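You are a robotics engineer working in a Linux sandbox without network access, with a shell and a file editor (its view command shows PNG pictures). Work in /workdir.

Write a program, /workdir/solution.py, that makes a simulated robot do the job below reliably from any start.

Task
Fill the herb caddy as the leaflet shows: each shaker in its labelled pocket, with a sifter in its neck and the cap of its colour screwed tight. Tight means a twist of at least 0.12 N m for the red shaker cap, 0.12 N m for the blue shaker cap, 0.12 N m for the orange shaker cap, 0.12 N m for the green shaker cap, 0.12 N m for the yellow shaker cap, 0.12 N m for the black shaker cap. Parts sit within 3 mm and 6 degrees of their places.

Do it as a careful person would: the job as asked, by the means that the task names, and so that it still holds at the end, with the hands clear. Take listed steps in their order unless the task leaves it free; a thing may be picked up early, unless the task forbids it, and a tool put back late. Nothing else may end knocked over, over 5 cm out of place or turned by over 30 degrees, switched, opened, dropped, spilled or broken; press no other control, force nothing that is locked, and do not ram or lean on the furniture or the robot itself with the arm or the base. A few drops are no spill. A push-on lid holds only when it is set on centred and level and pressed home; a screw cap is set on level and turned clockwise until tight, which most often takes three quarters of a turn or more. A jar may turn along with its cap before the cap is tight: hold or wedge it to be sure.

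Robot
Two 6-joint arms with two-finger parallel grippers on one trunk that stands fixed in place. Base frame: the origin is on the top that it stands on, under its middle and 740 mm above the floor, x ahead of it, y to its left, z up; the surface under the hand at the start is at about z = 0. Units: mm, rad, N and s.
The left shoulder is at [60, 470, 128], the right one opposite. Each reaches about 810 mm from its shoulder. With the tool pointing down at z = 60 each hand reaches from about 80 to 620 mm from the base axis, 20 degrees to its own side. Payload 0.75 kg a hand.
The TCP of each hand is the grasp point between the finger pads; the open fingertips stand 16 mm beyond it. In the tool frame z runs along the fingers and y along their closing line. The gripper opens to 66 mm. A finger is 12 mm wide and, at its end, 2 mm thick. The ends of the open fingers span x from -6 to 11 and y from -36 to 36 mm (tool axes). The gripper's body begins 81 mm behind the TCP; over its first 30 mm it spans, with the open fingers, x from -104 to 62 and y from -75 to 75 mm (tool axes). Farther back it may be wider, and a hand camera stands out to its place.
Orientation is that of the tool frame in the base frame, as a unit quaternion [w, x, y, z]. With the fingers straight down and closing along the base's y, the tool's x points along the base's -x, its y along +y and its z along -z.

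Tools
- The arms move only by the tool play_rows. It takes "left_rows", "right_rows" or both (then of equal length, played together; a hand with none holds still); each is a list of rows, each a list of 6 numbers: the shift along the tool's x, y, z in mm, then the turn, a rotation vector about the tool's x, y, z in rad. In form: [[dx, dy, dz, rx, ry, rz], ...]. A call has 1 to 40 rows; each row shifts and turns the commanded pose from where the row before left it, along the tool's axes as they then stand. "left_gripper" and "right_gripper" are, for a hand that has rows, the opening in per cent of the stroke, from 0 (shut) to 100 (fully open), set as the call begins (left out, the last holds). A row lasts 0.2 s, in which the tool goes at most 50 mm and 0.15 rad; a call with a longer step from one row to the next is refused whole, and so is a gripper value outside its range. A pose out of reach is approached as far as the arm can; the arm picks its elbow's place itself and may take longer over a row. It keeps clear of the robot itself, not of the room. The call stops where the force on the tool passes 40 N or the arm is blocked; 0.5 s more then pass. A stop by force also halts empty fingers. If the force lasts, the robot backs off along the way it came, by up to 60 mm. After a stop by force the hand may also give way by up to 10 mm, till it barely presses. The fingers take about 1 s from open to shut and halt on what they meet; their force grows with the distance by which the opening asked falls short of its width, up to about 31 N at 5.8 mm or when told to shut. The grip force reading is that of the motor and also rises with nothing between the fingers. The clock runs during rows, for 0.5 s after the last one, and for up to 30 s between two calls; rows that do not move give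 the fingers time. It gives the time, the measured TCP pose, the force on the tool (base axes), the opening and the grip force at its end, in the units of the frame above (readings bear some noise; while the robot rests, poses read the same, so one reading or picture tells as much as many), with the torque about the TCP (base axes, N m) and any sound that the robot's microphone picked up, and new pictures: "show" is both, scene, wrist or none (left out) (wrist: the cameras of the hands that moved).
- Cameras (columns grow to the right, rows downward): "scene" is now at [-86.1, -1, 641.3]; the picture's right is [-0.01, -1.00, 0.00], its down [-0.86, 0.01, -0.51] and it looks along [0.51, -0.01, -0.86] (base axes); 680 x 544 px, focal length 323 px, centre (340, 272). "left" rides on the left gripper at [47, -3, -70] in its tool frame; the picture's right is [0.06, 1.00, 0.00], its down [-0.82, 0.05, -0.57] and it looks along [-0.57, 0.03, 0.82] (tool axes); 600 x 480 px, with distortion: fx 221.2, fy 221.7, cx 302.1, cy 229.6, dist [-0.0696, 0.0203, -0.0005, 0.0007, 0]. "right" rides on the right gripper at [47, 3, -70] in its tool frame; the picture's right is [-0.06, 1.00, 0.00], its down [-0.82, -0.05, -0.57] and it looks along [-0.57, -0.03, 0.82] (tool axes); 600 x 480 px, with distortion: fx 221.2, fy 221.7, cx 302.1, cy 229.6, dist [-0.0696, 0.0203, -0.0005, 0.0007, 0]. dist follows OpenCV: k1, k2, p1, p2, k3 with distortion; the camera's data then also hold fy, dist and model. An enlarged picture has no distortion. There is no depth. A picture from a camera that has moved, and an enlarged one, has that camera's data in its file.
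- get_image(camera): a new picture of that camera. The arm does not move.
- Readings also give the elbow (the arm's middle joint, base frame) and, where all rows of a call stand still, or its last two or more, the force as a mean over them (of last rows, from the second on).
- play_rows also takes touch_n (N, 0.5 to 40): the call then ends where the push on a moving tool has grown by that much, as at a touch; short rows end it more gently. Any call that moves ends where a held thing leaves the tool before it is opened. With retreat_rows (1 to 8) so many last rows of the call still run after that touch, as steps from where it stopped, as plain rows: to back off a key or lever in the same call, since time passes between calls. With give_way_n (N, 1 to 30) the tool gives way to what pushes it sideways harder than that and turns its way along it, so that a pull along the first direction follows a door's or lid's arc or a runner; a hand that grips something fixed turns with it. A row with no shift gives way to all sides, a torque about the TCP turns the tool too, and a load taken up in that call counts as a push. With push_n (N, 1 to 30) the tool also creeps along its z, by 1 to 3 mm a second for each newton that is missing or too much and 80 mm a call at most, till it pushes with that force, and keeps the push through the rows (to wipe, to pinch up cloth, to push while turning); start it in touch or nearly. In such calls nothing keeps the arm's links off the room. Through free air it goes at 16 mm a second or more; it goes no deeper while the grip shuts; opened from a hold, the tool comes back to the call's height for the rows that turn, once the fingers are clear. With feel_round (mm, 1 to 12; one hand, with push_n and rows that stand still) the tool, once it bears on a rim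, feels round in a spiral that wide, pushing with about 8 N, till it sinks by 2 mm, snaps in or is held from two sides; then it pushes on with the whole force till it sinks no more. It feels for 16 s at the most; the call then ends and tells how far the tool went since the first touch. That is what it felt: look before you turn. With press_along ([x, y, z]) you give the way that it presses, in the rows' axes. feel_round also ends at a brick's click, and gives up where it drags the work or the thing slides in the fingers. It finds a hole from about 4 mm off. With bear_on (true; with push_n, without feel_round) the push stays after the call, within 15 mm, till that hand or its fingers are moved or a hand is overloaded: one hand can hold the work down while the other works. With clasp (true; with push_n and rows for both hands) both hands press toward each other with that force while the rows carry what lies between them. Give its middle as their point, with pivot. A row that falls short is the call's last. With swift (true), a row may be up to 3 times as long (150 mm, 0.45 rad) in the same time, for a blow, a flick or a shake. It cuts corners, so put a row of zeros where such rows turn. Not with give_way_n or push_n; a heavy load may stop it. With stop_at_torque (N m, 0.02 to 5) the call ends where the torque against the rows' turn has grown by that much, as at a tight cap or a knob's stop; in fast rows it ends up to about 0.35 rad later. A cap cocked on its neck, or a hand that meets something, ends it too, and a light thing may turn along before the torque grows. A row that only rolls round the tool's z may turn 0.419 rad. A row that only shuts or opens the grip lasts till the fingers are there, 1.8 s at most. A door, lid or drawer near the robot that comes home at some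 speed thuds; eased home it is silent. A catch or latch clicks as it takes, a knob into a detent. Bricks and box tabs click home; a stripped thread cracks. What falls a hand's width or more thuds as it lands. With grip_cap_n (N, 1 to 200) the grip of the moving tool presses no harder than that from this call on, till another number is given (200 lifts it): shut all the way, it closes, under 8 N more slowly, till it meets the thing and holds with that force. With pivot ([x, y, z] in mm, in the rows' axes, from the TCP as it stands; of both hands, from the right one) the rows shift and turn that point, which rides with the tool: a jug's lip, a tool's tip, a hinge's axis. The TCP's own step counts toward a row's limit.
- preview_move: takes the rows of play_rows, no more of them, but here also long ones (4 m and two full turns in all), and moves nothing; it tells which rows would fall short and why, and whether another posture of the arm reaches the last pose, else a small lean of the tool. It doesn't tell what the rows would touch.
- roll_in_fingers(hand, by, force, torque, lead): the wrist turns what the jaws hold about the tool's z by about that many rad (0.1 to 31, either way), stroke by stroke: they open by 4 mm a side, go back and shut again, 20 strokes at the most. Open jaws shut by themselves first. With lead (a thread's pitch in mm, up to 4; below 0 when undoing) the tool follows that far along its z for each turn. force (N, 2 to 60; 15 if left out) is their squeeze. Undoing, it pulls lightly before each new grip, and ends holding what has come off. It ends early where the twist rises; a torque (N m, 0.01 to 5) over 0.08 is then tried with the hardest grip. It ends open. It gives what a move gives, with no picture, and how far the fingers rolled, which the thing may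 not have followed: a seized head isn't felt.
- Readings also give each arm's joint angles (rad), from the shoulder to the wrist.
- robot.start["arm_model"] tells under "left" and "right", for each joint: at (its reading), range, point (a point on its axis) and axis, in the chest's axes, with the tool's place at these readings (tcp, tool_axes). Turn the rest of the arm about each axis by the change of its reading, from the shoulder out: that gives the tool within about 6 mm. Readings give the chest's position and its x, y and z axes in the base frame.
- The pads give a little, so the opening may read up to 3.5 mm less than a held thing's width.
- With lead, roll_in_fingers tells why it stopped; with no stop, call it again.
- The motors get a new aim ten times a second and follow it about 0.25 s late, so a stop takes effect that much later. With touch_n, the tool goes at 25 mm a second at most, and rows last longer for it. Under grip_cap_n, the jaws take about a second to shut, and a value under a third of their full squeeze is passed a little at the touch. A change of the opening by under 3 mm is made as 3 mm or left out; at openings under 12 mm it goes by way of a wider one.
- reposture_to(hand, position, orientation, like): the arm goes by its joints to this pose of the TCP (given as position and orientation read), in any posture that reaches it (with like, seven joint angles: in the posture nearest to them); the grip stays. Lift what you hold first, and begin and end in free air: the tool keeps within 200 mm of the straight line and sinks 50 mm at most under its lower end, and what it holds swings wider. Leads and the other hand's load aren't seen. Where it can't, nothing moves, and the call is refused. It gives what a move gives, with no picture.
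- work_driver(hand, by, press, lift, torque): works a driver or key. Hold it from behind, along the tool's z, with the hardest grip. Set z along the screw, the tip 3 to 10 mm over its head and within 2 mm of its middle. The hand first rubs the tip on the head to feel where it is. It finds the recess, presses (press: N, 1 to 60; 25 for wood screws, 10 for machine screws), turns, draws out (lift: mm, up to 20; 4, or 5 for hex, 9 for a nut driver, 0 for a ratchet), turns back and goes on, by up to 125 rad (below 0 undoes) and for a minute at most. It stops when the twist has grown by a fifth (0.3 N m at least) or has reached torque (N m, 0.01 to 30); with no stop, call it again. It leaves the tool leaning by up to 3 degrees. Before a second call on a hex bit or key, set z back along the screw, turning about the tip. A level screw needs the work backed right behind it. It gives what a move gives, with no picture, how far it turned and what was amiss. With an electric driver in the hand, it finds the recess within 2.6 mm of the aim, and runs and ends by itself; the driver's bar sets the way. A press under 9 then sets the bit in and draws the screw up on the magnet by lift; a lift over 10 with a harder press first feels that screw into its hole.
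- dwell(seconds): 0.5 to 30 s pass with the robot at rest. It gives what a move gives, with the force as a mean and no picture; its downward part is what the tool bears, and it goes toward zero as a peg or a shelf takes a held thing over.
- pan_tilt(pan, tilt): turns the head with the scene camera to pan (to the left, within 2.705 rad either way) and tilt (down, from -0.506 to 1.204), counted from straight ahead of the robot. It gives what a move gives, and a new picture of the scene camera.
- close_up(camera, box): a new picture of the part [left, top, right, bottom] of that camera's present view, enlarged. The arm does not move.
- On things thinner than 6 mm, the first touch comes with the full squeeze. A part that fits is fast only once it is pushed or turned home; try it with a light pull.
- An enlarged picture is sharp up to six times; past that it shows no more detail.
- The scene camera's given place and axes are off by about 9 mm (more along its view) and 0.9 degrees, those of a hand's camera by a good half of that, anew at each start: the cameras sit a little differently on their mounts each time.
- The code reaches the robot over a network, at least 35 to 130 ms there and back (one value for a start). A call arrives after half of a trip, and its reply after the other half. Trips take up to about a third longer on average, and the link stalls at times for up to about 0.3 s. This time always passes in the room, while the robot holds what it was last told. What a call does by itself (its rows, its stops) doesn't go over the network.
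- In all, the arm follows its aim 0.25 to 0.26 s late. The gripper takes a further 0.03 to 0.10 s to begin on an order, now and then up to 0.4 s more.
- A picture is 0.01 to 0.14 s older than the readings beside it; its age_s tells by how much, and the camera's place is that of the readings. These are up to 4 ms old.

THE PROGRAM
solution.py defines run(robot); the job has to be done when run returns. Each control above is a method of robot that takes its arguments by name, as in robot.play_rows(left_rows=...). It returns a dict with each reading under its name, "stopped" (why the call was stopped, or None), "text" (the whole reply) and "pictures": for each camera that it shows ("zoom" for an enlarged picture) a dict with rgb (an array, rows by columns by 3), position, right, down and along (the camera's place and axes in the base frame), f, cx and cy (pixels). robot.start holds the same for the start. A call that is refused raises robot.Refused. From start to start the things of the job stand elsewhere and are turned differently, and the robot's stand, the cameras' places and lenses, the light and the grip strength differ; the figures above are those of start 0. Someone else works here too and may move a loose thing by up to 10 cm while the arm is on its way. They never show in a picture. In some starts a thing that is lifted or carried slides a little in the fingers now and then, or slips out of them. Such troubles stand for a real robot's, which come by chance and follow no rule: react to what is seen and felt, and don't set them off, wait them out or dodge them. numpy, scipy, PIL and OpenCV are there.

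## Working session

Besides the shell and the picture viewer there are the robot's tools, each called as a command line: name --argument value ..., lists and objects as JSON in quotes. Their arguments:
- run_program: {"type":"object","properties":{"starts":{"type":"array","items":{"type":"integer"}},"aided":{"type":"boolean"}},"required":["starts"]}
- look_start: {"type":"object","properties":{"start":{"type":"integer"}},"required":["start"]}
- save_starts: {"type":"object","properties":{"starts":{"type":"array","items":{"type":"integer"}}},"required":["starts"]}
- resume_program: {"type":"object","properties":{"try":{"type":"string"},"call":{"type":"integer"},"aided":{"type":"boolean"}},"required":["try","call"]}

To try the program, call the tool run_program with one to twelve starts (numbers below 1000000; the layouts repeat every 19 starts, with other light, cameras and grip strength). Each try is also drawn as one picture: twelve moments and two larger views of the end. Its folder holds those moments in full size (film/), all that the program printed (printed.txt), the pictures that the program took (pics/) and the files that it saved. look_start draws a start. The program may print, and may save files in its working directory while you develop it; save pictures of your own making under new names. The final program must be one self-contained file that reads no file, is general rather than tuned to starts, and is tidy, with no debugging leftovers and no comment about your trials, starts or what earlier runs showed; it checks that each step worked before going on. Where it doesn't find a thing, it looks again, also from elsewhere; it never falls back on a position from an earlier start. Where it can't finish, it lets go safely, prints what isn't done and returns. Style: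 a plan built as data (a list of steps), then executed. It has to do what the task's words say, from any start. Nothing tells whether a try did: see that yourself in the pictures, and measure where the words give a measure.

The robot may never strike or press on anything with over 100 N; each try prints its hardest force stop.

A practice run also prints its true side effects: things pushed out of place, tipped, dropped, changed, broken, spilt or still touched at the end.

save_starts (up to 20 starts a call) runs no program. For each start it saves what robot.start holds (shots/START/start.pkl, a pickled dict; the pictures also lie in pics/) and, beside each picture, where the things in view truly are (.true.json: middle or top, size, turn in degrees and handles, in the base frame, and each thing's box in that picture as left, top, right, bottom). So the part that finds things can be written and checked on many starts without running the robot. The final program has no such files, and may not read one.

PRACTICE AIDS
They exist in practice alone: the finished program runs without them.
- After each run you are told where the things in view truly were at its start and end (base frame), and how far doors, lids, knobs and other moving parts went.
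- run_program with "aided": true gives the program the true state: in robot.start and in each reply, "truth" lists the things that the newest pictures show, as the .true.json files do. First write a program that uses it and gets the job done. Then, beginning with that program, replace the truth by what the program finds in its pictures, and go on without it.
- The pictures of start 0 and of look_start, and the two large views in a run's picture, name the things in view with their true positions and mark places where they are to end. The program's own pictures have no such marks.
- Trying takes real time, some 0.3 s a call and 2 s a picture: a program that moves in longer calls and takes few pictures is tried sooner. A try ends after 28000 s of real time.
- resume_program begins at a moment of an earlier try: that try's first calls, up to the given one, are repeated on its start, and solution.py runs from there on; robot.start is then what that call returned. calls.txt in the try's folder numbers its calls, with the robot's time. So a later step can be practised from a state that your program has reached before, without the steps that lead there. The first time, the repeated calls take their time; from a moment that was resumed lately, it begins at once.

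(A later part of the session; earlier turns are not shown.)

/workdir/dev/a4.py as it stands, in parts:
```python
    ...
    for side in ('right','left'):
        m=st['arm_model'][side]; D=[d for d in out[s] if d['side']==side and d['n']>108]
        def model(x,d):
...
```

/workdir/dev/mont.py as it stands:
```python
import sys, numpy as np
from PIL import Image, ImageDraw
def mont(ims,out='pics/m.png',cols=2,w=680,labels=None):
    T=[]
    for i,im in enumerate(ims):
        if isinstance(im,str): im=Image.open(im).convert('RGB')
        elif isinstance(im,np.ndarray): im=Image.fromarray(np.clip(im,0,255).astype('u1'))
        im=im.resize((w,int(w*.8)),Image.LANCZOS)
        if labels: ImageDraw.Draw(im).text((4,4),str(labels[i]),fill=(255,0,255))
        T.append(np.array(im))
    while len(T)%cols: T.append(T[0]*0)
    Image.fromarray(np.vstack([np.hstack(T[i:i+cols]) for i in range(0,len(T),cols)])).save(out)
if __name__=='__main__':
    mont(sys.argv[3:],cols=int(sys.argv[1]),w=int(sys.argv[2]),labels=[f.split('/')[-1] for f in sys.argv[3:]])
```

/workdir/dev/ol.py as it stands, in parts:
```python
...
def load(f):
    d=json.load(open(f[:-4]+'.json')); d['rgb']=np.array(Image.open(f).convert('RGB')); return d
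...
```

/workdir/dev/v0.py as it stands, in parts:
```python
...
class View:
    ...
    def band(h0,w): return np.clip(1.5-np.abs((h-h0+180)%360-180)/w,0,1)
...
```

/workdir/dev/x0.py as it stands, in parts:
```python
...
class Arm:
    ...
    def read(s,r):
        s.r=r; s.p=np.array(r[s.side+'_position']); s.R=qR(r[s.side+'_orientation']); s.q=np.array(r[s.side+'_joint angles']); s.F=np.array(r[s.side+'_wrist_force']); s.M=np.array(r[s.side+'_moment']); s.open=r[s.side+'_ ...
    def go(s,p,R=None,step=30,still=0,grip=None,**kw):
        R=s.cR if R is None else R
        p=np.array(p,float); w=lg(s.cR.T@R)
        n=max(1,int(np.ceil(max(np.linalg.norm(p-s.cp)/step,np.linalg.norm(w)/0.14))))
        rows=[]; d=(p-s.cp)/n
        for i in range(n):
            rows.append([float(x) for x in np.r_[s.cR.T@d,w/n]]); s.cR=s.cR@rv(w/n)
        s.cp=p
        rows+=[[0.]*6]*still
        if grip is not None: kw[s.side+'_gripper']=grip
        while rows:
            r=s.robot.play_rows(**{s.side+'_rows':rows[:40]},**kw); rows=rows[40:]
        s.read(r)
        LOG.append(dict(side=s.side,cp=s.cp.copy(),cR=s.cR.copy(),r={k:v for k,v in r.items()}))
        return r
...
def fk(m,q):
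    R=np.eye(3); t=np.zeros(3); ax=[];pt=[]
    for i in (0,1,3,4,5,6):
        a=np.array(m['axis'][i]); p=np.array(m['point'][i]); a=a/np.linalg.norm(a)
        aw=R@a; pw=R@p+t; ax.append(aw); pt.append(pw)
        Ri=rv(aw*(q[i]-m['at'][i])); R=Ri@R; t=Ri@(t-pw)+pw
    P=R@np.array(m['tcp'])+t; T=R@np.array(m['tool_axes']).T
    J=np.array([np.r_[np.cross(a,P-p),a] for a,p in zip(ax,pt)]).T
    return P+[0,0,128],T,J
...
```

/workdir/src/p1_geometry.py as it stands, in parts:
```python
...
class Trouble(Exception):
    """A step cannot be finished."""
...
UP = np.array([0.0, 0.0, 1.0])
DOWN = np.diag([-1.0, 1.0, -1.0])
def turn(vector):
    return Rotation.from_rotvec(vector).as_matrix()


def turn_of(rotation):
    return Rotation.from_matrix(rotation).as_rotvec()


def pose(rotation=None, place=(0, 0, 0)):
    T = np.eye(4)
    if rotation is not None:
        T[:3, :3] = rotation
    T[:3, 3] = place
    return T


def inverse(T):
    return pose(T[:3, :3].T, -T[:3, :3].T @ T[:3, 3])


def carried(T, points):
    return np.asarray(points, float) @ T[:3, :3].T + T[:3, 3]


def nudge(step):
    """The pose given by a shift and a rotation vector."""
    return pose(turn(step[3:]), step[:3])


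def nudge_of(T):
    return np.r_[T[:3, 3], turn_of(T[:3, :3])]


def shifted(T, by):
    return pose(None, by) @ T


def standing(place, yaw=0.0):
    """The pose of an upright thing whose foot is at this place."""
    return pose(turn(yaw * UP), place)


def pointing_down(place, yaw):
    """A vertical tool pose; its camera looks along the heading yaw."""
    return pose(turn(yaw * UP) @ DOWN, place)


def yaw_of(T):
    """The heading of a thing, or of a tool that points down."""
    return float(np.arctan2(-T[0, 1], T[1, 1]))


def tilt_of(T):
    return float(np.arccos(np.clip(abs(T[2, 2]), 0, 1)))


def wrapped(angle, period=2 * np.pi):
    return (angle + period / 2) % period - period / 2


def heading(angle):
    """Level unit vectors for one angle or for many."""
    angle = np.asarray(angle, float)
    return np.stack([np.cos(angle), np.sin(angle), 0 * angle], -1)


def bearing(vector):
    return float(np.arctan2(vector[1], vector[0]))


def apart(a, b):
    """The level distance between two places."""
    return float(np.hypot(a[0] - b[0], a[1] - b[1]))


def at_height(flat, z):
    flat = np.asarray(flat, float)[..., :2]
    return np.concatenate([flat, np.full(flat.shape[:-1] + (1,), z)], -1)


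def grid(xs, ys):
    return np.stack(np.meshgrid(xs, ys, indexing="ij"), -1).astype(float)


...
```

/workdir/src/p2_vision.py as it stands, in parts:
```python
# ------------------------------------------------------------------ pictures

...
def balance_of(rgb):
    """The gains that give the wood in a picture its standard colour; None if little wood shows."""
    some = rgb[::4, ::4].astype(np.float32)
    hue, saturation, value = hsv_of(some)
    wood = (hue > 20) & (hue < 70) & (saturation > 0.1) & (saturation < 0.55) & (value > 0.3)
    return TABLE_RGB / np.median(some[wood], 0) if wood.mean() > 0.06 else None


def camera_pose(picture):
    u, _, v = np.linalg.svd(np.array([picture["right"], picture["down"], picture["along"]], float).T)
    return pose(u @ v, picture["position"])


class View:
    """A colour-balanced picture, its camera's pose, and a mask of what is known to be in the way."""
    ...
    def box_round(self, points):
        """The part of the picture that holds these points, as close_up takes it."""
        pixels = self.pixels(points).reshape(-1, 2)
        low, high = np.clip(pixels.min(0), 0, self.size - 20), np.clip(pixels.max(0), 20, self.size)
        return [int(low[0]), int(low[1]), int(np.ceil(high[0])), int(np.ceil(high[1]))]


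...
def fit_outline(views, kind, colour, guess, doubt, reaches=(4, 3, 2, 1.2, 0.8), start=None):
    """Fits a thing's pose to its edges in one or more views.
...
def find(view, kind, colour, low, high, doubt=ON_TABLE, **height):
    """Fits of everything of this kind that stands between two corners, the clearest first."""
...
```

View /workdir/pics/m.png

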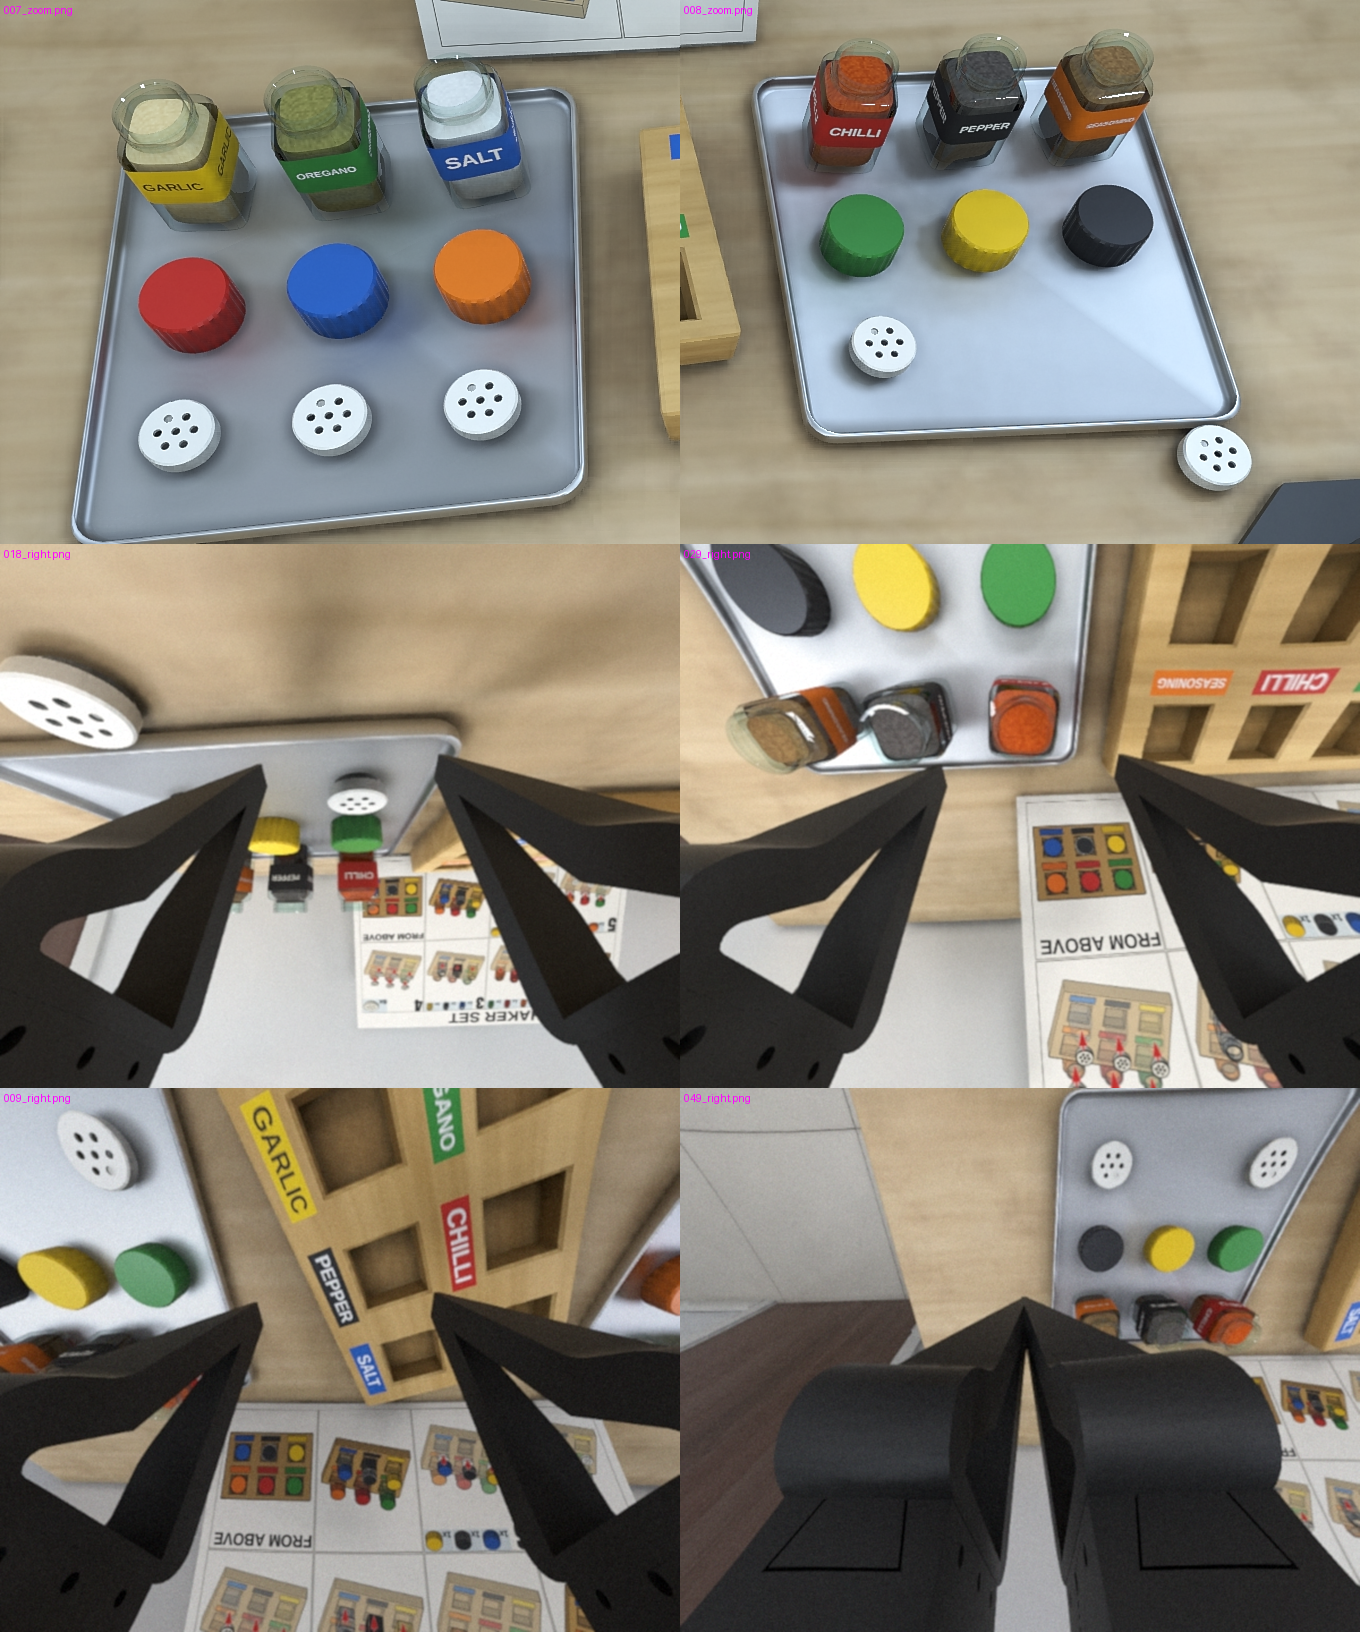

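```bash
cd /workdir && cat > src/p3_arm.py <<'E'
# ------------------------------------------------------------------ the arms

JOINTS = [0, 1, 3, 4, 5, 6]
DEAD_BAND = np.array([2.5, 13.5, 6.5, 4.0, 5.0, 4.0]) / 1000
USUAL_LAG = np.array([0.0, -10.0, -6.0, 0.0, 0.0, 0.0]) / 1000
STRAIGHT_ELBOW, WRIST_TO_TCP, FULL_REACH, FULL_ROLL = 0.3, 200.0, 590.0, 2.8
STROKE, TIP = 66.0, 16.0
STILL = [0.0] * 6
# What an arm's readings may be off by: joint offsets, sag of shoulder and elbow with reach,
# a shift of the arm's foot, and a nudge of the camera on its mount.
ERROR_SIZES = np.array([0.03] * 6 + [0.015] * 2 + [12, 12, 6] + [4] * 3 + [0.008] * 3)


class Chain:
    """An arm's kinematics, both as the motors read them and as they truly are."""

    def __init__(self, start, side):
        model = {key: np.array(value) for key, value in start["arm_model"][side].items()}
        chest = pose(np.array(start["chest axes"], float).T, start["chest position"])
        self.zero, self.limits = model["at"][JOINTS], model["range"][JOINTS]
        self.limits[2, 0] = STRAIGHT_ELBOW
        self.points = carried(chest, model["point"][JOINTS])
        self.axes = model["axis"][JOINTS] @ chest[:3, :3].T
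        self.axes /= np.linalg.norm(self.axes, axis=1, keepdims=True)
        self.home = chest @ pose(turn(turn_of(model["tool_axes"].T)), model["tcp"])
        self.shoulder = self.points[1]
        read = self.forward(np.array(start[side + "_joint angles"])[JOINTS])[0]
        self.mount = inverse(read) @ camera_pose(start["pictures"][side])
        self.errors = np.zeros(len(ERROR_SIZES))

    def forward(self, joints):
        """The tool's pose as it would be read, and its Jacobian."""
        T, points, axes = np.eye(4), [], []
        for rotation, point, axis in zip(turn(self.axes * (joints - self.zero)[:, None]), self.points, self.axes):
            points.append(carried(T, point))
            axes.append(T[:3, :3] @ axis)
            T = T @ pose(rotation, point - rotation @ point)
        T = T @ self.home
        return T, np.hstack([np.cross(axes, T[:3, 3] - points), axes]).T

    def backward(self, target, joints):
        """The joints, nearest to the given ones, at which this pose would be read."""
        for _ in range(40):
            T, jacobian = self.forward(joints)
            step = np.linalg.lstsq(jacobian, way_between(T, target), rcond=None)[0]
            joints = np.clip(joints + step * min(1, 0.3 / (np.abs(step).max() + 1e-12)), *self.limits.T)
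            if np.abs(step).max() < 1e-5:
                break
        return joints

    def offsets(self, place):
        reach = apart(place, self.shoulder) / 450 - 1
        return self.errors[:6] + reach * np.r_[0, self.errors[6:8], 0, 0, 0]

    def true_pose(self, joints):
        place = self.forward(joints + self.errors[:6])[0][:3, 3] + self.errors[8:11]
        return shifted(self.forward(joints + self.offsets(place))[0], self.errors[8:11])

    def joints_for(self, target, near):
        offsets = self.offsets(target[:3, 3])
        return self.backward(shifted(target, -self.errors[8:11]), near + offsets) - offsets

    def camera(self):
        """The hand camera's pose in the tool's frame."""
        return self.mount @ nudge(self.errors[11:])

    def stretch(self, target):
        """How far the wrist is from the shoulder when the tool has this pose."""
        wrist = target[:3, 3] - WRIST_TO_TCP * target[:3, 2]
        return float(np.linalg.norm(wrist - self.shoulder - self.errors[8:11]))

    def within_reach(self, target):
        """The pose itself, or with the tool leant outward as little as it takes to reach it."""
        axis = np.cross(heading(bearing(target[:3, 3] - self.shoulder)), UP)
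        for lean in np.arange(0, 0.7, 0.005):
            leant = pose(turn(lean * axis) @ target[:3, :3], target[:3, 3])
            if self.stretch(leant) <= FULL_REACH:
                return leant
        raise Trouble("that place is out of reach")

    def polar(self, T):
        """A pose as azimuth, radius, height, two tilts and roll: good numbers to interpolate."""
        azimuth = bearing(T[:3, 3] - self.shoulder)
        local = turn(-azimuth * UP) @ T[:3, :3]
        axis = np.cross(-UP, local[:, 2])
        tilt = axis * tilt_of(T) / max(np.linalg.norm(axis), 1e-9)
        return np.array([azimuth, apart(T[:3, 3], self.shoulder), T[2, 3], *tilt[:2], yaw_of(turn(-tilt) @ local)])

    def from_polar(self, numbers):
        azimuth, radius, z, *tilt, roll = numbers
        return pose(turn(azimuth * UP) @ turn([*tilt, 0]) @ turn(roll * UP) @ DOWN,
                    at_height(self.shoulder + radius * heading(azimuth), z))

    def roll_for(self, place, yaw):
        return wrapped(yaw - bearing(np.asarray(place) - self.shoulder))


class Arm:
    """Moves one hand to true poses, making up for the dead band of each joint."""

    def __init__(self, robot, side):
        self.robot, self.side = robot, side
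        self.chain = Chain(robot.start, side)
        self.take(robot.start)
        self.aim = self.joints.copy()
        self.lag = USUAL_LAG.copy()
        self.lost = True

    def take(self, reply):
        """Keeps a reply's readings."""
        joints = np.array(reply[self.side + "_joint angles"])[JOINTS]
        read = pose(self.chain.forward(joints)[0][:3, :3], reply[self.side + "_position"])
        self.joints = self.chain.backward(read, joints)
        self.opening = reply[self.side + "_opening"]
        self.moment = np.array(reply[self.side + "_moment"])
        self.reply = reply
        return reply

    @property
    def tool(self):
        return self.chain.true_pose(self.joints)

    def rows(self, rows, opening=None, **options):
        options[self.side + "_rows"] = [[float(value) for value in row] for row in rows]
        if opening is not None:
            options[self.side + "_gripper"] = float(np.clip(100 * opening / STROKE, 0, 100))
        return self.take(self.robot.play_rows(**options))

    def grip(self, opening):
        self.rows([STILL], opening)

    def let_feel(self, reply):
        """Takes the reply of a call in which the robot chose its own aim."""
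        self.take(reply)
        self.aim, self.lost = self.joints + self.lag, True
        return reply

    def regain_aim(self):
        """Sets the commanded pose anew, after it has been changed by the robot; needs free air."""
        aim = self.joints + self.lag
        T = self.chain.forward(aim)[0]
        x, y, z, w = Rotation.from_matrix(T[:3, :3]).as_quat()
        self.take(self.robot.reposture_to(hand=self.side, position=T[:3, 3].tolist(), orientation=[w, x, y, z],
                                          like=np.insert(aim, 2, 0).tolist()))
        self.aim, self.lost = aim, False

    def command(self, aims, opening=None):
        """Leads the commanded joints through these aims; False if the robot stopped on the way."""
        rows = []
        for aim in aims:
            count = 1
            while True:
                poses = [self.chain.forward(joints)[0] for joints in np.linspace(self.aim, aim, count + 1)]
                steps = np.array([nudge_of(inverse(a) @ b) for a, b in zip(poses, poses[1:])])
                if (np.linalg.norm(steps.reshape(-1, 2, 3), axis=2) < [49, 0.148]).all():
                    break
                count += 1
            rows.extend(steps)
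            self.aim = aim
        rows.append(STILL)
        for first in range(0, len(rows), 40):
            if self.rows(rows[first:first + 40], opening)["stopped"]:
                self.let_feel(self.reply)
                return False
        return True

    def follow(self, path, opening=None, free=True):
        """Goes through joint values, each joint led by its lag and its dead band."""
        aims, lead, last = [], self.aim - self.joints, self.joints
        way = np.zeros(6)
        for joints in path:
            moves = np.abs(joints - last) > 0.0006
            way = np.where(moves, np.sign(joints - last), way)
            lead = np.where(moves, self.lag + way * DEAD_BAND, lead)
            last = np.where(moves, joints, last)
            aims.append(last + lead)
        done = self.command(aims, opening)
        if done and free:
            surprise = self.aim - self.joints - self.lag - way * DEAD_BAND
            self.lag += np.abs(way) * np.clip(0.8 * surprise, -0.02, 0.02)
        return done

    def path_through(self, targets, speed):
        """Joint values, one a row, for an eased move round the shoulder through these poses."""
        chain = self.chain
        keys = np.array([chain.polar(T) for T in [self.tool, *targets]])
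        change = np.abs(np.diff(keys, axis=0))
        length = np.maximum(np.linalg.norm(change[:, :3] * [keys[:, 1].max(), 1, 1], axis=1) / speed,
                            (change[:, 0] + np.linalg.norm(change[:, 3:], axis=1)) / 0.14)
        path, joints = [], self.joints
        for first, last, rows in zip(keys, keys[1:], length):
            count = int(np.ceil(1.3 * rows + 1e-6))
            shares = np.arange(1, count + 1) / count
            for share in shares - 0.045 * np.sin(2 * np.pi * shares):
                joints = chain.joints_for(chain.within_reach(chain.from_polar(first + share * (last - first))), joints)
                path.append(joints)
        return path

    def move(self, *targets, speed=45.0, opening=None, free=True):
        """Goes through these poses, at `speed` mm a row at most."""
        if not self.follow(self.path_through(targets, speed), opening, free) and free:
            raise Trouble(f"the {self.side} arm was stopped: {self.reply['stopped']}")

    def travel(self, target, height, opening=None):
        """Goes to a pose by way of a safe height."""
        here = self.tool
        if self.lost:
            self.move(raised(here, height), free=False)
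            self.regain_aim()
            here = self.tool
        over = [raised(T, height) for T in (here, target) if T[2, 3] < height - 3]
        near = apart(here[:3, 3], target[:3, 3]) < 12 and abs(wrapped(yaw_of(here) - yaw_of(target))) < 0.3
        self.move(*([] if near else over), target, opening=opening)

    def settle(self, target, level=0.3, upright=0.6, point=(0, 0, 0), tries=6):
        """Small moves, mostly of the wrist, till a point of the tool is at its place in the target pose."""
        weights = 1 / np.array([level, level, upright, 0.008, 0.008, 0.01])
        for _ in range(tries):
            tool = self.tool
            miss = way_between(tool @ pose(None, point), target @ pose(None, point))
            if np.hypot(*miss[:2]) < level and abs(miss[2]) < upright and np.linalg.norm(miss[3:]) < 0.02:
                return True
            jacobian = self.chain.forward(self.joints)[1]
            jacobian[:3] += np.cross(jacobian[3:].T, tool[:3, :3] @ np.asarray(point, float)).T
            self.follow([self.joints + cheapest_step(jacobian * weights[:, None], miss * weights,
                                                     (self.aim - self.joints - self.lag) / DEAD_BAND)])
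        return False


def cheapest_step(jacobian, miss, loaded):
    """The joint step that mends a miss best, sparing joints that would have to cross their dead band."""
    best, least = None, np.inf
    for count in range(1, 64):
        used = np.array([count >> i & 1 for i in range(6)], bool)
        step = np.zeros(6)
        step[used] = np.linalg.lstsq(jacobian[:, used], miss, rcond=None)[0]
        slop = used * (0.0006 + 0.12 * DEAD_BAND * np.abs(np.sign(step) - np.clip(loaded, -1, 1)))
        cost = np.sum((jacobian @ step - miss) ** 2) + np.sum((jacobian * slop) ** 2)
        if cost < least:
            best, least = step, cost
    return best
E
python3 - <<'E'
import re
p='/workdir/src/p1_geometry.py'; s=open(p).read()
s=s.replace('''def standing(place''','''def raised(T, z):
    """The same pose, at this height at least."""
    return shifted(T, max(z - T[2, 3], 0) * UP)


def way_between(T, target):
    """The shift and the turn, in world axes, that lead from one pose to another."""
    return np.r_[target[:3, 3] - T[:3, 3], turn_of(target[:3, :3] @ T[:3, :3].T)]


def standing(place''')
open(p,'w').write(s)
E
cat > dev/t2.py <<'E'
exec(open('/workdir/dev/ol.py').read())
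L=pickle.load(open('runs/004_start0/log.pkl','rb')); st=L[0]['start']
for side in ('right','left'):
    ch=Chain(st,side); print(ch.shoulder, nudge_of(ch.mount))
    for d in L[1:]:
        if d.get('cam')==side and 'dist' in d['pic']:
            T=ch.forward(d['q'][JOINTS])[0]; p=d['pic']
            g=balance_of(p['rgb']); v=View(p,camera_pose(p),g if g is not None else [1,1,1])
            t=time.time(); f=find(v,'caddy',None,(220,-80),(400,120),doubt=(30,30,15,.1,.1,.2))
            print(side,T[:3,3]-d['p'],np.degrees(yaw_of(T)).round(),g,[(x.pose[:3,3],np.degrees(yaw_of(x.pose)).round(1),np.degrees(tilt_of(x.pose)).round(1),round(x.seen,2),x.count) for x in f[:1]],'%.1f'%(time.time()-t))
E
python3 dev/t2.py
```

```text
[  60.1 -469.9  128. ] [ 46.05   2.56 -70.86  -0.47  -0.5    1.58]
right [ 0.33 -0.05  0.63] 0.0 [1.4  1.4  1.44] [(array([304.61,  30.13,   2.48]), np.float64(17.6), np.float64(1.0), np.float64(0.85), 195)] 0.2
right [-0.25  0.25 -0.05] 0.0 [1.36 1.37 1.41] [(array([305.56,  28.65,   2.21]), np.float64(17.4), np.float64(1.1), np.float64(0.77), 170)] 0.2
right [-0.17  0.36  0.57] 45.0 [1.18 1.17 1.22] [(array([304.61,  27.84,   2.89]), np.float64(17.4), np.float64(1.6), np.float64(0.84), 196)] 0.2
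right [-0.24  0.35  0.67] 90.0 [1.04 1.04 1.05] [(array([304.45,  26.33,   2.82]), np.float64(17.4), np.float64(1.9), np.float64(0.85), 205)] 0.2
right [ 0.07  0.47 -0.53] 135.0 [1.2  1.21 1.27] [(array([305.57,  25.08,   2.3 ]), np.float64(17.4), np.float64(1.7), np.float64(0.81), 194)] 0.2
right [ 0.05  0.11 -0.23] 45.0 [1.12 1.11 1.14] [(array([304.56,  27.81,   2.97]), np.float64(17.4), np.float64(1.5), np.float64(0.87), 202)] 0.2
right [-0.37 -0.16  0.07] -45.0 [1.   1.02 1.06] [(array([307.37,  28.71,   2.27]), np.float64(17.4), np.float64(0.9), np.float64(0.84), 177)] 0.2
right [-0.22  0.03  0.56] -90.0 [1.1  1.11 1.18] [(array([308.55,  27.31,   1.75]), np.float64(17.4), np.float64(0.6), np.float64(0.79), 150)] 0.2
right [ 0.46 -0.2  -0.07] -0.0 [1.18 1.17 1.22] [(array([304.  ,  27.52,   1.47]), np.float64(17.5), np.float64(1.2), np.float64(0.85), 205)] 0.2
right [-0.64  0.35 -0.14] 70.0 [1.12 1.11 1.13] [(array([302.42,  25.56,   1.23]), np.float64(17.5), np.float64(1.6), np.float64(0.87), 183)] 0.2
right [ 0.47 -0.19  0.12] 0.0 [1.22 1.22 1.27] [(array([306.92,  30.48,   3.97]), np.float64(17.4), np.float64(1.3), np.float64(0.8), 138)] 0.2
right [ 0.11 -0.21 -0.15] 30.0 [1.48 1.5  1.59] [(array([306.49,  24.64,   1.88]), np.float64(17.2), np.float64(1.4), np.float64(0.8), 192)] 0.2
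right [ 0.31 -0.03  0.53] 0.0 [1.08 1.07 1.04] [(array([304.34,  25.49,   1.03]), np.float64(17.5), np.float64(1.0), np.float64(0.91), 218)] 0.2
right [ 0.58  0.   -0.3 ] 0.0 [1.09 1.09 1.04] [(array([303.72,  23.64,  -0.23]), np.float64(17.6), np.float64(1.0), np.float64(0.62), 148)] 0.2
right [0.6  0.01 0.51] 90.0 [1.06 1.05 1.01] [(array([307.66,  26.66,   3.8 ]), np.float64(17.4), np.float64(1.8), np.float64(0.68), 164)] 0.2
right [ 0.04 -0.04  0.58] 0.0 [1.3  1.3  1.34] [(array([305.53,  28.96,   2.73]), np.float64(17.4), np.float64(1.2), np.float64(0.77), 169)] 0.2
right [-0.03 -0.25  0.01] 0.0 [1.1  1.12 1.19] [(array([306.07,  28.02,   2.5 ]), np.float64(17.3), np.float64(1.2), np.float64(0.66), 135)] 0.2
right [-0.08  0.19  0.2 ] 0.0 [1.09 1.07 1.01] [] 0.1
[ 60.1 470.1 128. ] [ 47.18  -2.93 -70.27  -0.49  -0.46   1.46]
left [ 0.09 -0.15  0.27] 0.0 [1.2  1.16 1.15] [(array([300.34,  23.13,   6.69]), np.float64(24.1), np.float64(2.7), np.float64(0.87), 200)] 0.2
left [ 0.26 -0.21  0.25] 0.0 [1.23 1.2  1.22] [(array([303.13,  25.25,   6.02]), np.float64(24.6), np.float64(2.6), np.float64(0.82), 173)] 0.2
left [-0.03 -0.02  0.4 ] -45.0 [1.06 1.04 1.05] [(array([301.7 ,  26.7 ,   6.09]), np.float64(24.7), np.float64(2.9), np.float64(0.73), 176)] 0.2
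left [-0.   -0.07 -0.42] -90.0 [1.07 1.05 1.06] [(array([301.05,  28.92,   5.95]), np.float64(24.7), np.float64(3.0), np.float64(0.78), 187)] 0.2
left [ 0.06 -0.14 -0.32] -135.0 [1.06 1.04 1.09] [(array([302.49,  30.71,   5.3 ]), np.float64(24.7), np.float64(2.8), np.float64(0.78), 187)] 0.2
left [-0.2   0.52 -0.29] -45.0 [1.09 1.07 1.08] [(array([301.73,  26.75,   6.2 ]), np.float64(24.7), np.float64(2.9), np.float64(0.72), 174)] 0.2
left [ 0.39 -0.1   0.52] 45.0 [0.98 0.96 0.99] [(array([305.86,  25.69,   6.18]), np.float64(24.6), np.float64(2.1), np.float64(0.9), 130)] 0.2
left [0.45 0.03 0.42] 90.0 [1.02 1.01 1.07] [(array([307.25,  27.4 ,   5.59]), np.float64(24.7), np.float64(1.7), np.float64(1.0), 106)] 0.2
left [ 0.14 -0.02  0.11] 0.0 [1.23 1.21 1.24] [(array([298.35,  28.49,   3.91]), np.float64(24.5), np.float64(2.5), np.float64(0.92), 221)] 0.2
left [-0.13  0.22 -0.08] -70.0 [1.03 1.02 1.07] [(array([295.8 ,  31.1 ,   3.68]), np.float64(24.5), np.float64(3.0), np.float64(0.85), 204)] 0.2
left [-0.02  0.06  0.11] -0.0 [1.2  1.17 1.16] [(array([307.04,  21.52,   8.63]), np.float64(24.7), np.float64(2.6), np.float64(0.76), 116)] 0.3
left [ 0.27 -0.04  0.19] -30.0 [1.06 1.05 1.06] [(array([306.71,  33.19,   4.08]), np.float64(25.1), np.float64(2.5), np.float64(0.55), 133)] 0.2
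left [ 0.54 -0.27 -0.2 ] -0.0 [1.05 1.02 1.  ] [(array([298.49,  34.03,   2.04]), np.float64(24.5), np.float64(2.5), np.float64(0.8), 192)] 0.2
left [-0.02  0.46  0.28] 0.0 [1.08 1.06 1.03] [(array([295.88,  38.17,   0.13]), np.float64(24.6), np.float64(2.3), np.float64(0.9), 215)] 0.2
left [0.64 0.36 0.14] -90.0 [0.97 0.95 0.92] [(array([310.04,  27.61,   7.73]), np.float64(24.8), np.float64(2.9), np.float64(0.68), 163)] 0.2
left [-0.37 -0.04  0.13] -0.0 [1.18 1.16 1.16] [(array([303.88,  25.27,   6.18]), np.float64(24.7), np.float64(2.6), np.float64(0.82), 169)] 0.2
left [-0.09  0.08 -0.36] -0.0 [1.16 1.14 1.19] [(array([305.14,  26.37,   6.19]), np.float64(24.9), np.float64(2.5), np.float64(0.74), 139)] 0.2
left [ 0.14 -0.48  0.31] -0.0 [1.33 1.3  1.25] [] 0.1
```

```bash
cd /workdir && python3 - <<'E'
p='/workdir/src/p3_arm.py'; s=open(p).read()
s=s.replace('''class Chain:
''','''def read_pose(reply, side):
    w, x, y, z = reply[side + "_orientation"]
    return pose(Rotation.from_quat([x, y, z, w]).as_matrix(), reply[side + "_position"])


class Chain:
''',1)
s=s.replace('''        read = self.forward(np.array(start[side + "_joint angles"])[JOINTS])[0]
        self.mount = inverse(read) @ camera_pose(start["pictures"][side])
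''','''        self.mount = inverse(read_pose(start, side)) @ camera_pose(start["pictures"][side])
''')
s=s.replace('''        joints = np.array(reply[self.side + "_joint angles"])[JOINTS]
        read = pose(self.chain.forward(joints)[0][:3, :3], reply[self.side + "_position"])
        self.joints = self.chain.backward(read, joints)
''','''        self.joints = self.chain.backward(read_pose(reply, self.side), np.array(reply[self.side + "_joint angles"])[JOINTS])
''')
s=s.replace('''    def stretch(self''','''    def fit_errors(self, sightings, caddy):
        """Fits the errors to sightings of the caddy: (joints, its pose for the camera, firmness).

        Returns the worst miss that is left, in standard deviations.
        """
        slack = np.diag([0.25] * 3 + [0.0012] * 3) ** 2
        weights = [np.linalg.cholesky(np.linalg.inv(np.linalg.inv(firmness) + slack)).T for *_, firmness in sightings]

        def misses(scaled):
            self.errors = scaled * ERROR_SIZES
            view = self.camera()
            return np.concatenate([scaled] + [weight @ nudge_of(inverse(caddy) @ self.true_pose(joints) @ view @ seen)
                                              for weight, (joints, seen, _) in zip(weights, sightings)])

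        best = least_squares(misses, self.errors / ERROR_SIZES, ftol=1e-4, diff_step=None)
        return float(np.abs(misses(best.x)).max())

    def looking_at(self, point, distance, roll, lean=(0, 0)):
        """A tool pose within reach from which the camera sees this point clear of the fingers."""
        azimuth = bearing(np.asarray(point) - self.shoulder)
        for outward in np.arange(lean[0], 0.9, 0.01):
            rotation = turn(azimuth * UP) @ turn([lean[1], -outward, 0]) @ turn(roll * UP) @ DOWN
            target = pose(rotation, point - rotation @ (self.mount[:3, 3] + distance * SIGHT))
            if self.stretch(target) <= FULL_REACH - 15:
                return target
        raise Trouble("that place cannot be looked at")

    def stretch(self''')
s=s.replace(", diff_step=None","")
s=s.replace('''STILL = [0.0] * 6
''','''STILL = [0.0] * 6
SIGHT = np.array([-0.25, 0.0, 0.97])
''')
s=s.replace('''        self.lost = True

    def take''','''        self.lost = True
        self.gains = np.ones(3)

    def take''')
s=s.replace('''    def rows(self, rows''','''    def look(self):
        """A picture of the hand's camera."""
        picture = self.robot.get_image(camera=self.side)["pictures"][self.side]
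        self.joints = self.chain.backward(camera_pose(picture) @ inverse(self.chain.mount), self.joints)
        gains = balance_of(picture["rgb"])
        self.gains = self.gains if gains is None else gains
        return View(picture, self.tool @ self.chain.camera(), self.gains)

    def rows(self, rows''')
open(p,'w').write(s)
E
cat > dev/head.py <<'E'
# ---- dev only
import sys, pickle, time as _time
np.set_printoptions(precision=2, suppress=True, linewidth=200)
class Rec:
    def __init__(s, robot):
        s._r=robot; s.start=robot.start; s.Refused=robot.Refused; s.n=0; s.truth=robot.start.get('truth'); s.t=0; s.pics=[]
    def __getattr__(s,name):
        f=getattr(s._r,name)
        def g(**k):
            r=f(**k); s.n+=1
            if r.get('truth'): s.truth=r['truth']
            s.t=r.get('time',s.t)
            return r
        return g
def tr(robot,name): return [t for t in (robot.truth or []) if name in t['name']]
def deg(a): return np.round(np.degrees(a),2)
def ps(T): return '%s yaw %.1f tilt %.2f'%(T[:3,3],np.degrees(yaw_of(T)),np.degrees(tilt_of(T)))
E
cat > dev/build.sh <<'E'
#!/bin/bash
cd /workdir
python3 - "$@" <<'P'
import sys,glob
parts=[open(f).read().strip('\n') for f in sorted(glob.glob('src/p*.py'))]
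if len(sys.argv)>1: parts+=[open('dev/head.py').read()]+[open(f).read() for f in sys.argv[1:]]
open('solution.py','w').write('\n\n\n'.join(parts)+'\n')
P
python3 -m py_compile solution.py && wc -l solution.py
E
chmod +x dev/build.sh
cat > dev/e1.py <<'E'
VIEWS=[(190,0,(0,0)),(230,-0.9,(0,0.25)),(200,-1.8,(0,0)),(240,-2.6,(0.2,-0.2)),(180,-0.3,(-0.2,-0.25)),(240,0.8,(0.35,0)),(190,1.6,(0,0.15)),(230,2.6,(0,0))]
def run(robot):
    robot=Rec(robot); sys.stdout=open('out.txt','w',buffering=1); t0=_time.time()
    arms={s:Arm(robot,s) for s in ('right','left')}
    def park(a): a.travel(pointing_down((300,np.sign(a.chain.shoulder[1])*400,220),bearing(np.array([300,np.sign(a.chain.shoulder[1])*400,0])-a.chain.shoulder)),200)
    for a in arms.values(): park(a); print('parked',ps(a.tool),robot.t,_time.time()-t0)
    def survey():
        p=robot.get_image(camera='scene')['pictures']['scene']; full=View(p,camera_pose(p),balance_of(p['rgb']))
        z=robot.close_up(camera='scene',box=full.box_round(at_height(grid([130,520],[-240,220]),20)))['pictures']['zoom']
        v=View(z,camera_pose(z),balance_of(z['rgb']))
        f=find(v,'caddy',None,(150,-200),(500,200),doubt=(30,30,10,.02,.02,.2))[0]
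        print('caddy',ps(f.pose),f.seen,tr(robot,'caddy'))
        return standing(at_height(f.pose[:3,3],0),yaw_of(f.pose))
    out={'start':robot.start}
    for s,a in arms.items():
        for attempt in range(3):
            caddy=survey(); S=[]; a.chain.errors[:]=0
            for d,roll,lean in VIEWS:
                T=a.chain.looking_at(caddy[:3,3]+CADDY_TOP*UP,d,roll,lean); a.travel(T,110)
                v=a.look(); f=find(v,'caddy',None,caddy[:2,3]-50,caddy[:2,3]+50,doubt=(30,30,15,.1,.1,.2))
                if not f or f[0].seen<.4: print('miss',f); break
                f=f[0]; S.append((a.joints,inverse(v.camera)@f.pose,f.firmness)); w=a.chain.fit_errors(S,caddy)
                print(s,ps(T),'| seen %.2f n %d'%(f.seen,f.count),'pred',nudge_of(inverse(caddy)@f.pose)*[1,1,1,57,57,57],'worst %.1f'%w,'t',robot.t,'%.0f'%(_time.time()-t0))
            else:
                if w<6: break
            park(a)
        print('errors',a.chain.errors*np.r_[[1000]*8,[1]*6,[1000]*3]); out[s]=dict(S=S,errors=a.chain.errors.copy(),caddy=caddy,mount=a.chain.mount,pics=[])
        rng=np.random.default_rng(0)
        for name,pk in POCKETS.items():
            P=carried(caddy,[*pk,95])
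            if apart(P,a.chain.shoulder)>555: continue
            yaw=yaw_of(caddy)+np.pi/2*rng.integers(4)
            if abs(a.chain.roll_for(P,yaw))>2.6: yaw+=np.pi
            T=pointing_down(P,yaw); a.travel(shifted(T,15*UP),160)
            v=a.look(); f=fit_outline([v],'caddy',None,caddy,(5,5,3,.02,.02,.02))
            print(name,'r %.0f'%apart(P,a.chain.shoulder),'hover err',way_between(shifted(T,15*UP),a.tool)*[1,1,1,57,57,57],'| caddy',f.count,nudge_of(inverse(caddy)@f.pose)*[1,1,1,57,57,57],'lag',a.lag*1000)
            a.move(T,speed=10)
            for i in range(7):
                print('    ',i,way_between(T,a.tool)*[1,1,1,57,57,57],(a.aim-a.joints)*1000)
                if a.settle(T,tries=1): break
        P=np.array([150,np.sign(a.chain.shoulder[1])*60,110]); a.travel(pointing_down(P,np.sign(-P[1])*1.57),160)
        for o in (66,44,36,20,8):
            a.grip(o); p=robot.get_image(camera=s)['pictures'][s]; z=robot.close_up(camera=s,box=[200,140,400,300])['pictures']['zoom']
            out[s]['pics'].append((a.opening,p,z)); print('open',o,a.opening,robot.t)
        a.grip(66); park(a)
    pickle.dump(out,open('log.pkl','wb')); print('real',_time.time()-t0,'calls',robot.n)
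E
dev/build.sh dev/e1.py
```

```text
880 solution.py
```

run_program --starts '[0,2,3]' --aided true

```text
start 0: the program ran to its end; ended at 201 s after 150 calls; force stops 0; side effects: none; picture: runs/009_start0/film.png
truly, at the start (base frame, mm): bamboo herb caddy middle [306.0, 25.0, 17.0], turned 19.0 degrees; garlic shaker middle [407.0, 371.0, 41.0], turned -95.0 degrees; white sifter middle [261.0, 371.0, 11.0], turned -90.0 degrees; oregano shaker middle [407.0, 299.0, 41.0], turned -86.0 degrees; white sifter middle [261.0, 299.0, 11.0], turned -90.0 degrees; salt shaker middle [407.0, 227.0, 41.0], turned -82.0 degrees; white sifter middle [261.0, 227.0, 11.0], turned -90.0 degrees; chilli shaker middle [394.0, -178.0, 41.0], turned -95.0 degrees; white sifter middle [248.0, -178.0, 11.0], turned -90.0 degrees; pepper shaker middle [394.0, -250.0, 41.0], turned -86.0 degrees; white sifter middle [172.0, -294.0, 7.0], turned 154.0 degrees; seasoning shaker middle [394.0, -322.0, 41.0], turned -82.0 degrees; white sifter middle [248.0, -322.0, 11.0], turned -90.0 degrees; red shaker cap middle [334.0, 371.0, 15.0], turned -90.0 degrees; blue shaker cap middle [334.0, 299.0, 15.0], turned -90.0 degrees; orange shaker cap middle [334.0, 227.0, 15.0], turned -90.0 degrees
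truly, at the end (base frame, mm): bamboo herb caddy middle [306.0, 25.0, 17.0], turned 19.0 degrees; garlic shaker middle [407.0, 371.0, 41.0], turned -95.0 degrees; white sifter middle [261.0, 371.0, 11.0], turned -90.0 degrees; oregano shaker middle [407.0, 299.0, 41.0], turned -86.0 degrees; white sifter middle [261.0, 299.0, 11.0], turned -90.0 degrees; salt shaker middle [407.0, 227.0, 41.0], turned -82.0 degrees; white sifter middle [261.0, 227.0, 11.0], turned -90.0 degrees; chilli shaker middle [394.0, -178.0, 41.0], turned -95.0 degrees; white sifter middle [248.0, -178.0, 11.0], turned -90.0 degrees; pepper shaker middle [394.0, -250.0, 41.0], turned -86.0 degrees; white sifter middle [172.0, -294.0, 7.0], turned 154.0 degrees; seasoning shaker middle [394.0, -322.0, 41.0], turned -82.0 degrees; white sifter middle [248.0, -322.0, 11.0], turned -90.0 degrees; red shaker cap middle [334.0, 371.0, 15.0], turned -90.0 degrees; blue shaker cap middle [334.0, 299.0, 15.0], turned -90.0 degrees; orange shaker cap middle [334.0, 227.0, 15.0], turned -90.0 degrees

start 2: the program ran to its end; ended at 198 s after 149 calls; force stops 0; side effects: none; picture: runs/009_start2/film.png
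truly, at the start (base frame, mm): bamboo herb caddy middle [330.0, -21.0, 17.0], turned 95.0 degrees; garlic shaker middle [394.0, 333.0, 41.0], turned -91.0 degrees; white sifter middle [248.0, 324.0, 11.0], turned -86.0 degrees; oregano shaker middle [398.0, 261.0, 41.0], turned -82.0 degrees; white sifter middle [252.0, 252.0, 11.0], turned -86.0 degrees; salt shaker middle [403.0, 189.0, 41.0], turned -78.0 degrees; white sifter middle [257.0, 181.0, 11.0], turned -86.0 degrees; chilli shaker middle [400.0, -230.0, 41.0], turned -96.0 degrees; white sifter middle [254.0, -229.0, 11.0], turned -91.0 degrees; pepper shaker middle [400.0, -302.0, 41.0], turned -87.0 degrees; white sifter middle [108.0, -336.0, 7.0], turned -40.0 degrees; seasoning shaker middle [399.0, -374.0, 41.0], turned -83.0 degrees; white sifter middle [179.0, -395.0, 7.0], turned -80.0 degrees; red shaker cap middle [321.0, 329.0, 15.0], turned -86.0 degrees; blue shaker cap middle [325.0, 257.0, 15.0], turned -86.0 degrees; orange shaker cap middle [330.0, 185.0, 15.0], turned -86.0 degrees
truly, at the end (base frame, mm): bamboo herb caddy middle [330.0, -21.0, 17.0], turned 95.0 degrees; garlic shaker middle [394.0, 333.0, 41.0], turned -91.0 degrees; white sifter middle [248.0, 324.0, 11.0], turned -86.0 degrees; oregano shaker middle [398.0, 261.0, 41.0], turned -82.0 degrees; white sifter middle [252.0, 252.0, 11.0], turned -86.0 degrees; salt shaker middle [403.0, 189.0, 41.0], turned -78.0 degrees; white sifter middle [257.0, 181.0, 11.0], turned -86.0 degrees; chilli shaker middle [400.0, -230.0, 41.0], turned -96.0 degrees; white sifter middle [254.0, -229.0, 11.0], turned -91.0 degrees; pepper shaker middle [400.0, -302.0, 41.0], turned -87.0 degrees; white sifter middle [108.0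, -336.0, 7.0], turned -40.0 degrees; seasoning shaker middle [399.0, -374.0, 41.0], turned -83.0 degrees; white sifter middle [179.0, -395.0, 7.0], turned -80.0 degrees; red shaker cap middle [321.0, 329.0, 15.0], turned -86.0 degrees; blue shaker cap middle [325.0, 257.0, 15.0], turned -86.0 degrees; orange shaker cap middle [330.0, 185.0, 15.0], turned -86.0 degrees

start 3: the program ran to its end; ended at 171 s after 136 calls; force stops 0; side effects: none; picture: runs/009_start3/film.png
truly, at the start (base frame, mm): bamboo herb caddy middle [358.0, -83.0, 17.0], turned 158.0 degrees; garlic shaker middle [456.0, 301.0, 41.0], turned -95.0 degrees; white sifter middle [310.0, 302.0, 11.0], turned -90.0 degrees; oregano shaker middle [456.0, 229.0, 41.0], turned -86.0 degrees; white sifter middle [310.0, 230.0, 11.0], turned -90.0 degrees; salt shaker middle [455.0, 157.0, 41.0], turned -82.0 degrees; white sifter middle [309.0, 158.0, 11.0], turned -90.0 degrees; chilli shaker middle [456.0, -284.0, 41.0], turned -97.0 degrees; white sifter middle [310.0, -280.0, 11.0], turned -92.0 degrees; pepper shaker middle [454.0, -356.0, 41.0], turned -88.0 degrees; white sifter middle [308.0, -352.0, 11.0], turned -92.0 degrees; seasoning shaker middle [452.0, -428.0, 41.0], turned -84.0 degrees; white sifter middle [210.0, -376.0, 7.0], turned -145.0 degrees; red shaker cap middle [383.0, 302.0, 15.0], turned -90.0 degrees; blue shaker cap middle [383.0, 230.0, 15.0], turned -90.0 degrees; orange shaker cap middle [382.0, 158.0, 15.0], turned -90.0 degrees
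truly, at the end (base frame, mm): bamboo herb caddy middle [358.0, -83.0, 17.0], turned 158.0 degrees; garlic shaker middle [456.0, 301.0, 41.0], turned -95.0 degrees; white sifter middle [310.0, 302.0, 11.0], turned -90.0 degrees; oregano shaker middle [456.0, 229.0, 41.0], turned -86.0 degrees; white sifter middle [310.0, 230.0, 11.0], turned -90.0 degrees; salt shaker middle [455.0, 157.0, 41.0], turned -82.0 degrees; white sifter middle [309.0, 158.0, 11.0], turned -90.0 degrees; chilli shaker middle [456.0, -284.0, 41.0], turned -97.0 degrees; white sifter middle [310.0, -280.0, 11.0], turned -92.0 degrees; pepper shaker middle [454.0, -356.0, 41.0], turned -88.0 degrees; white sifter middle [308.0, -352.0, 11.0], turned -92.0 degrees; seasoning shaker middle [452.0, -428.0, 41.0], turned -84.0 degrees; white sifter middle [210.0, -376.0, 7.0], turned -145.0 degrees; red shaker cap middle [383.0, 302.0, 15.0], turned -90.0 degrees; blue shaker cap middle [383.0, 230.0, 15.0], turned -90.0 degrees; orange shaker cap middle [382.0, 158.0, 15.0], turned -90.0 degrees
```

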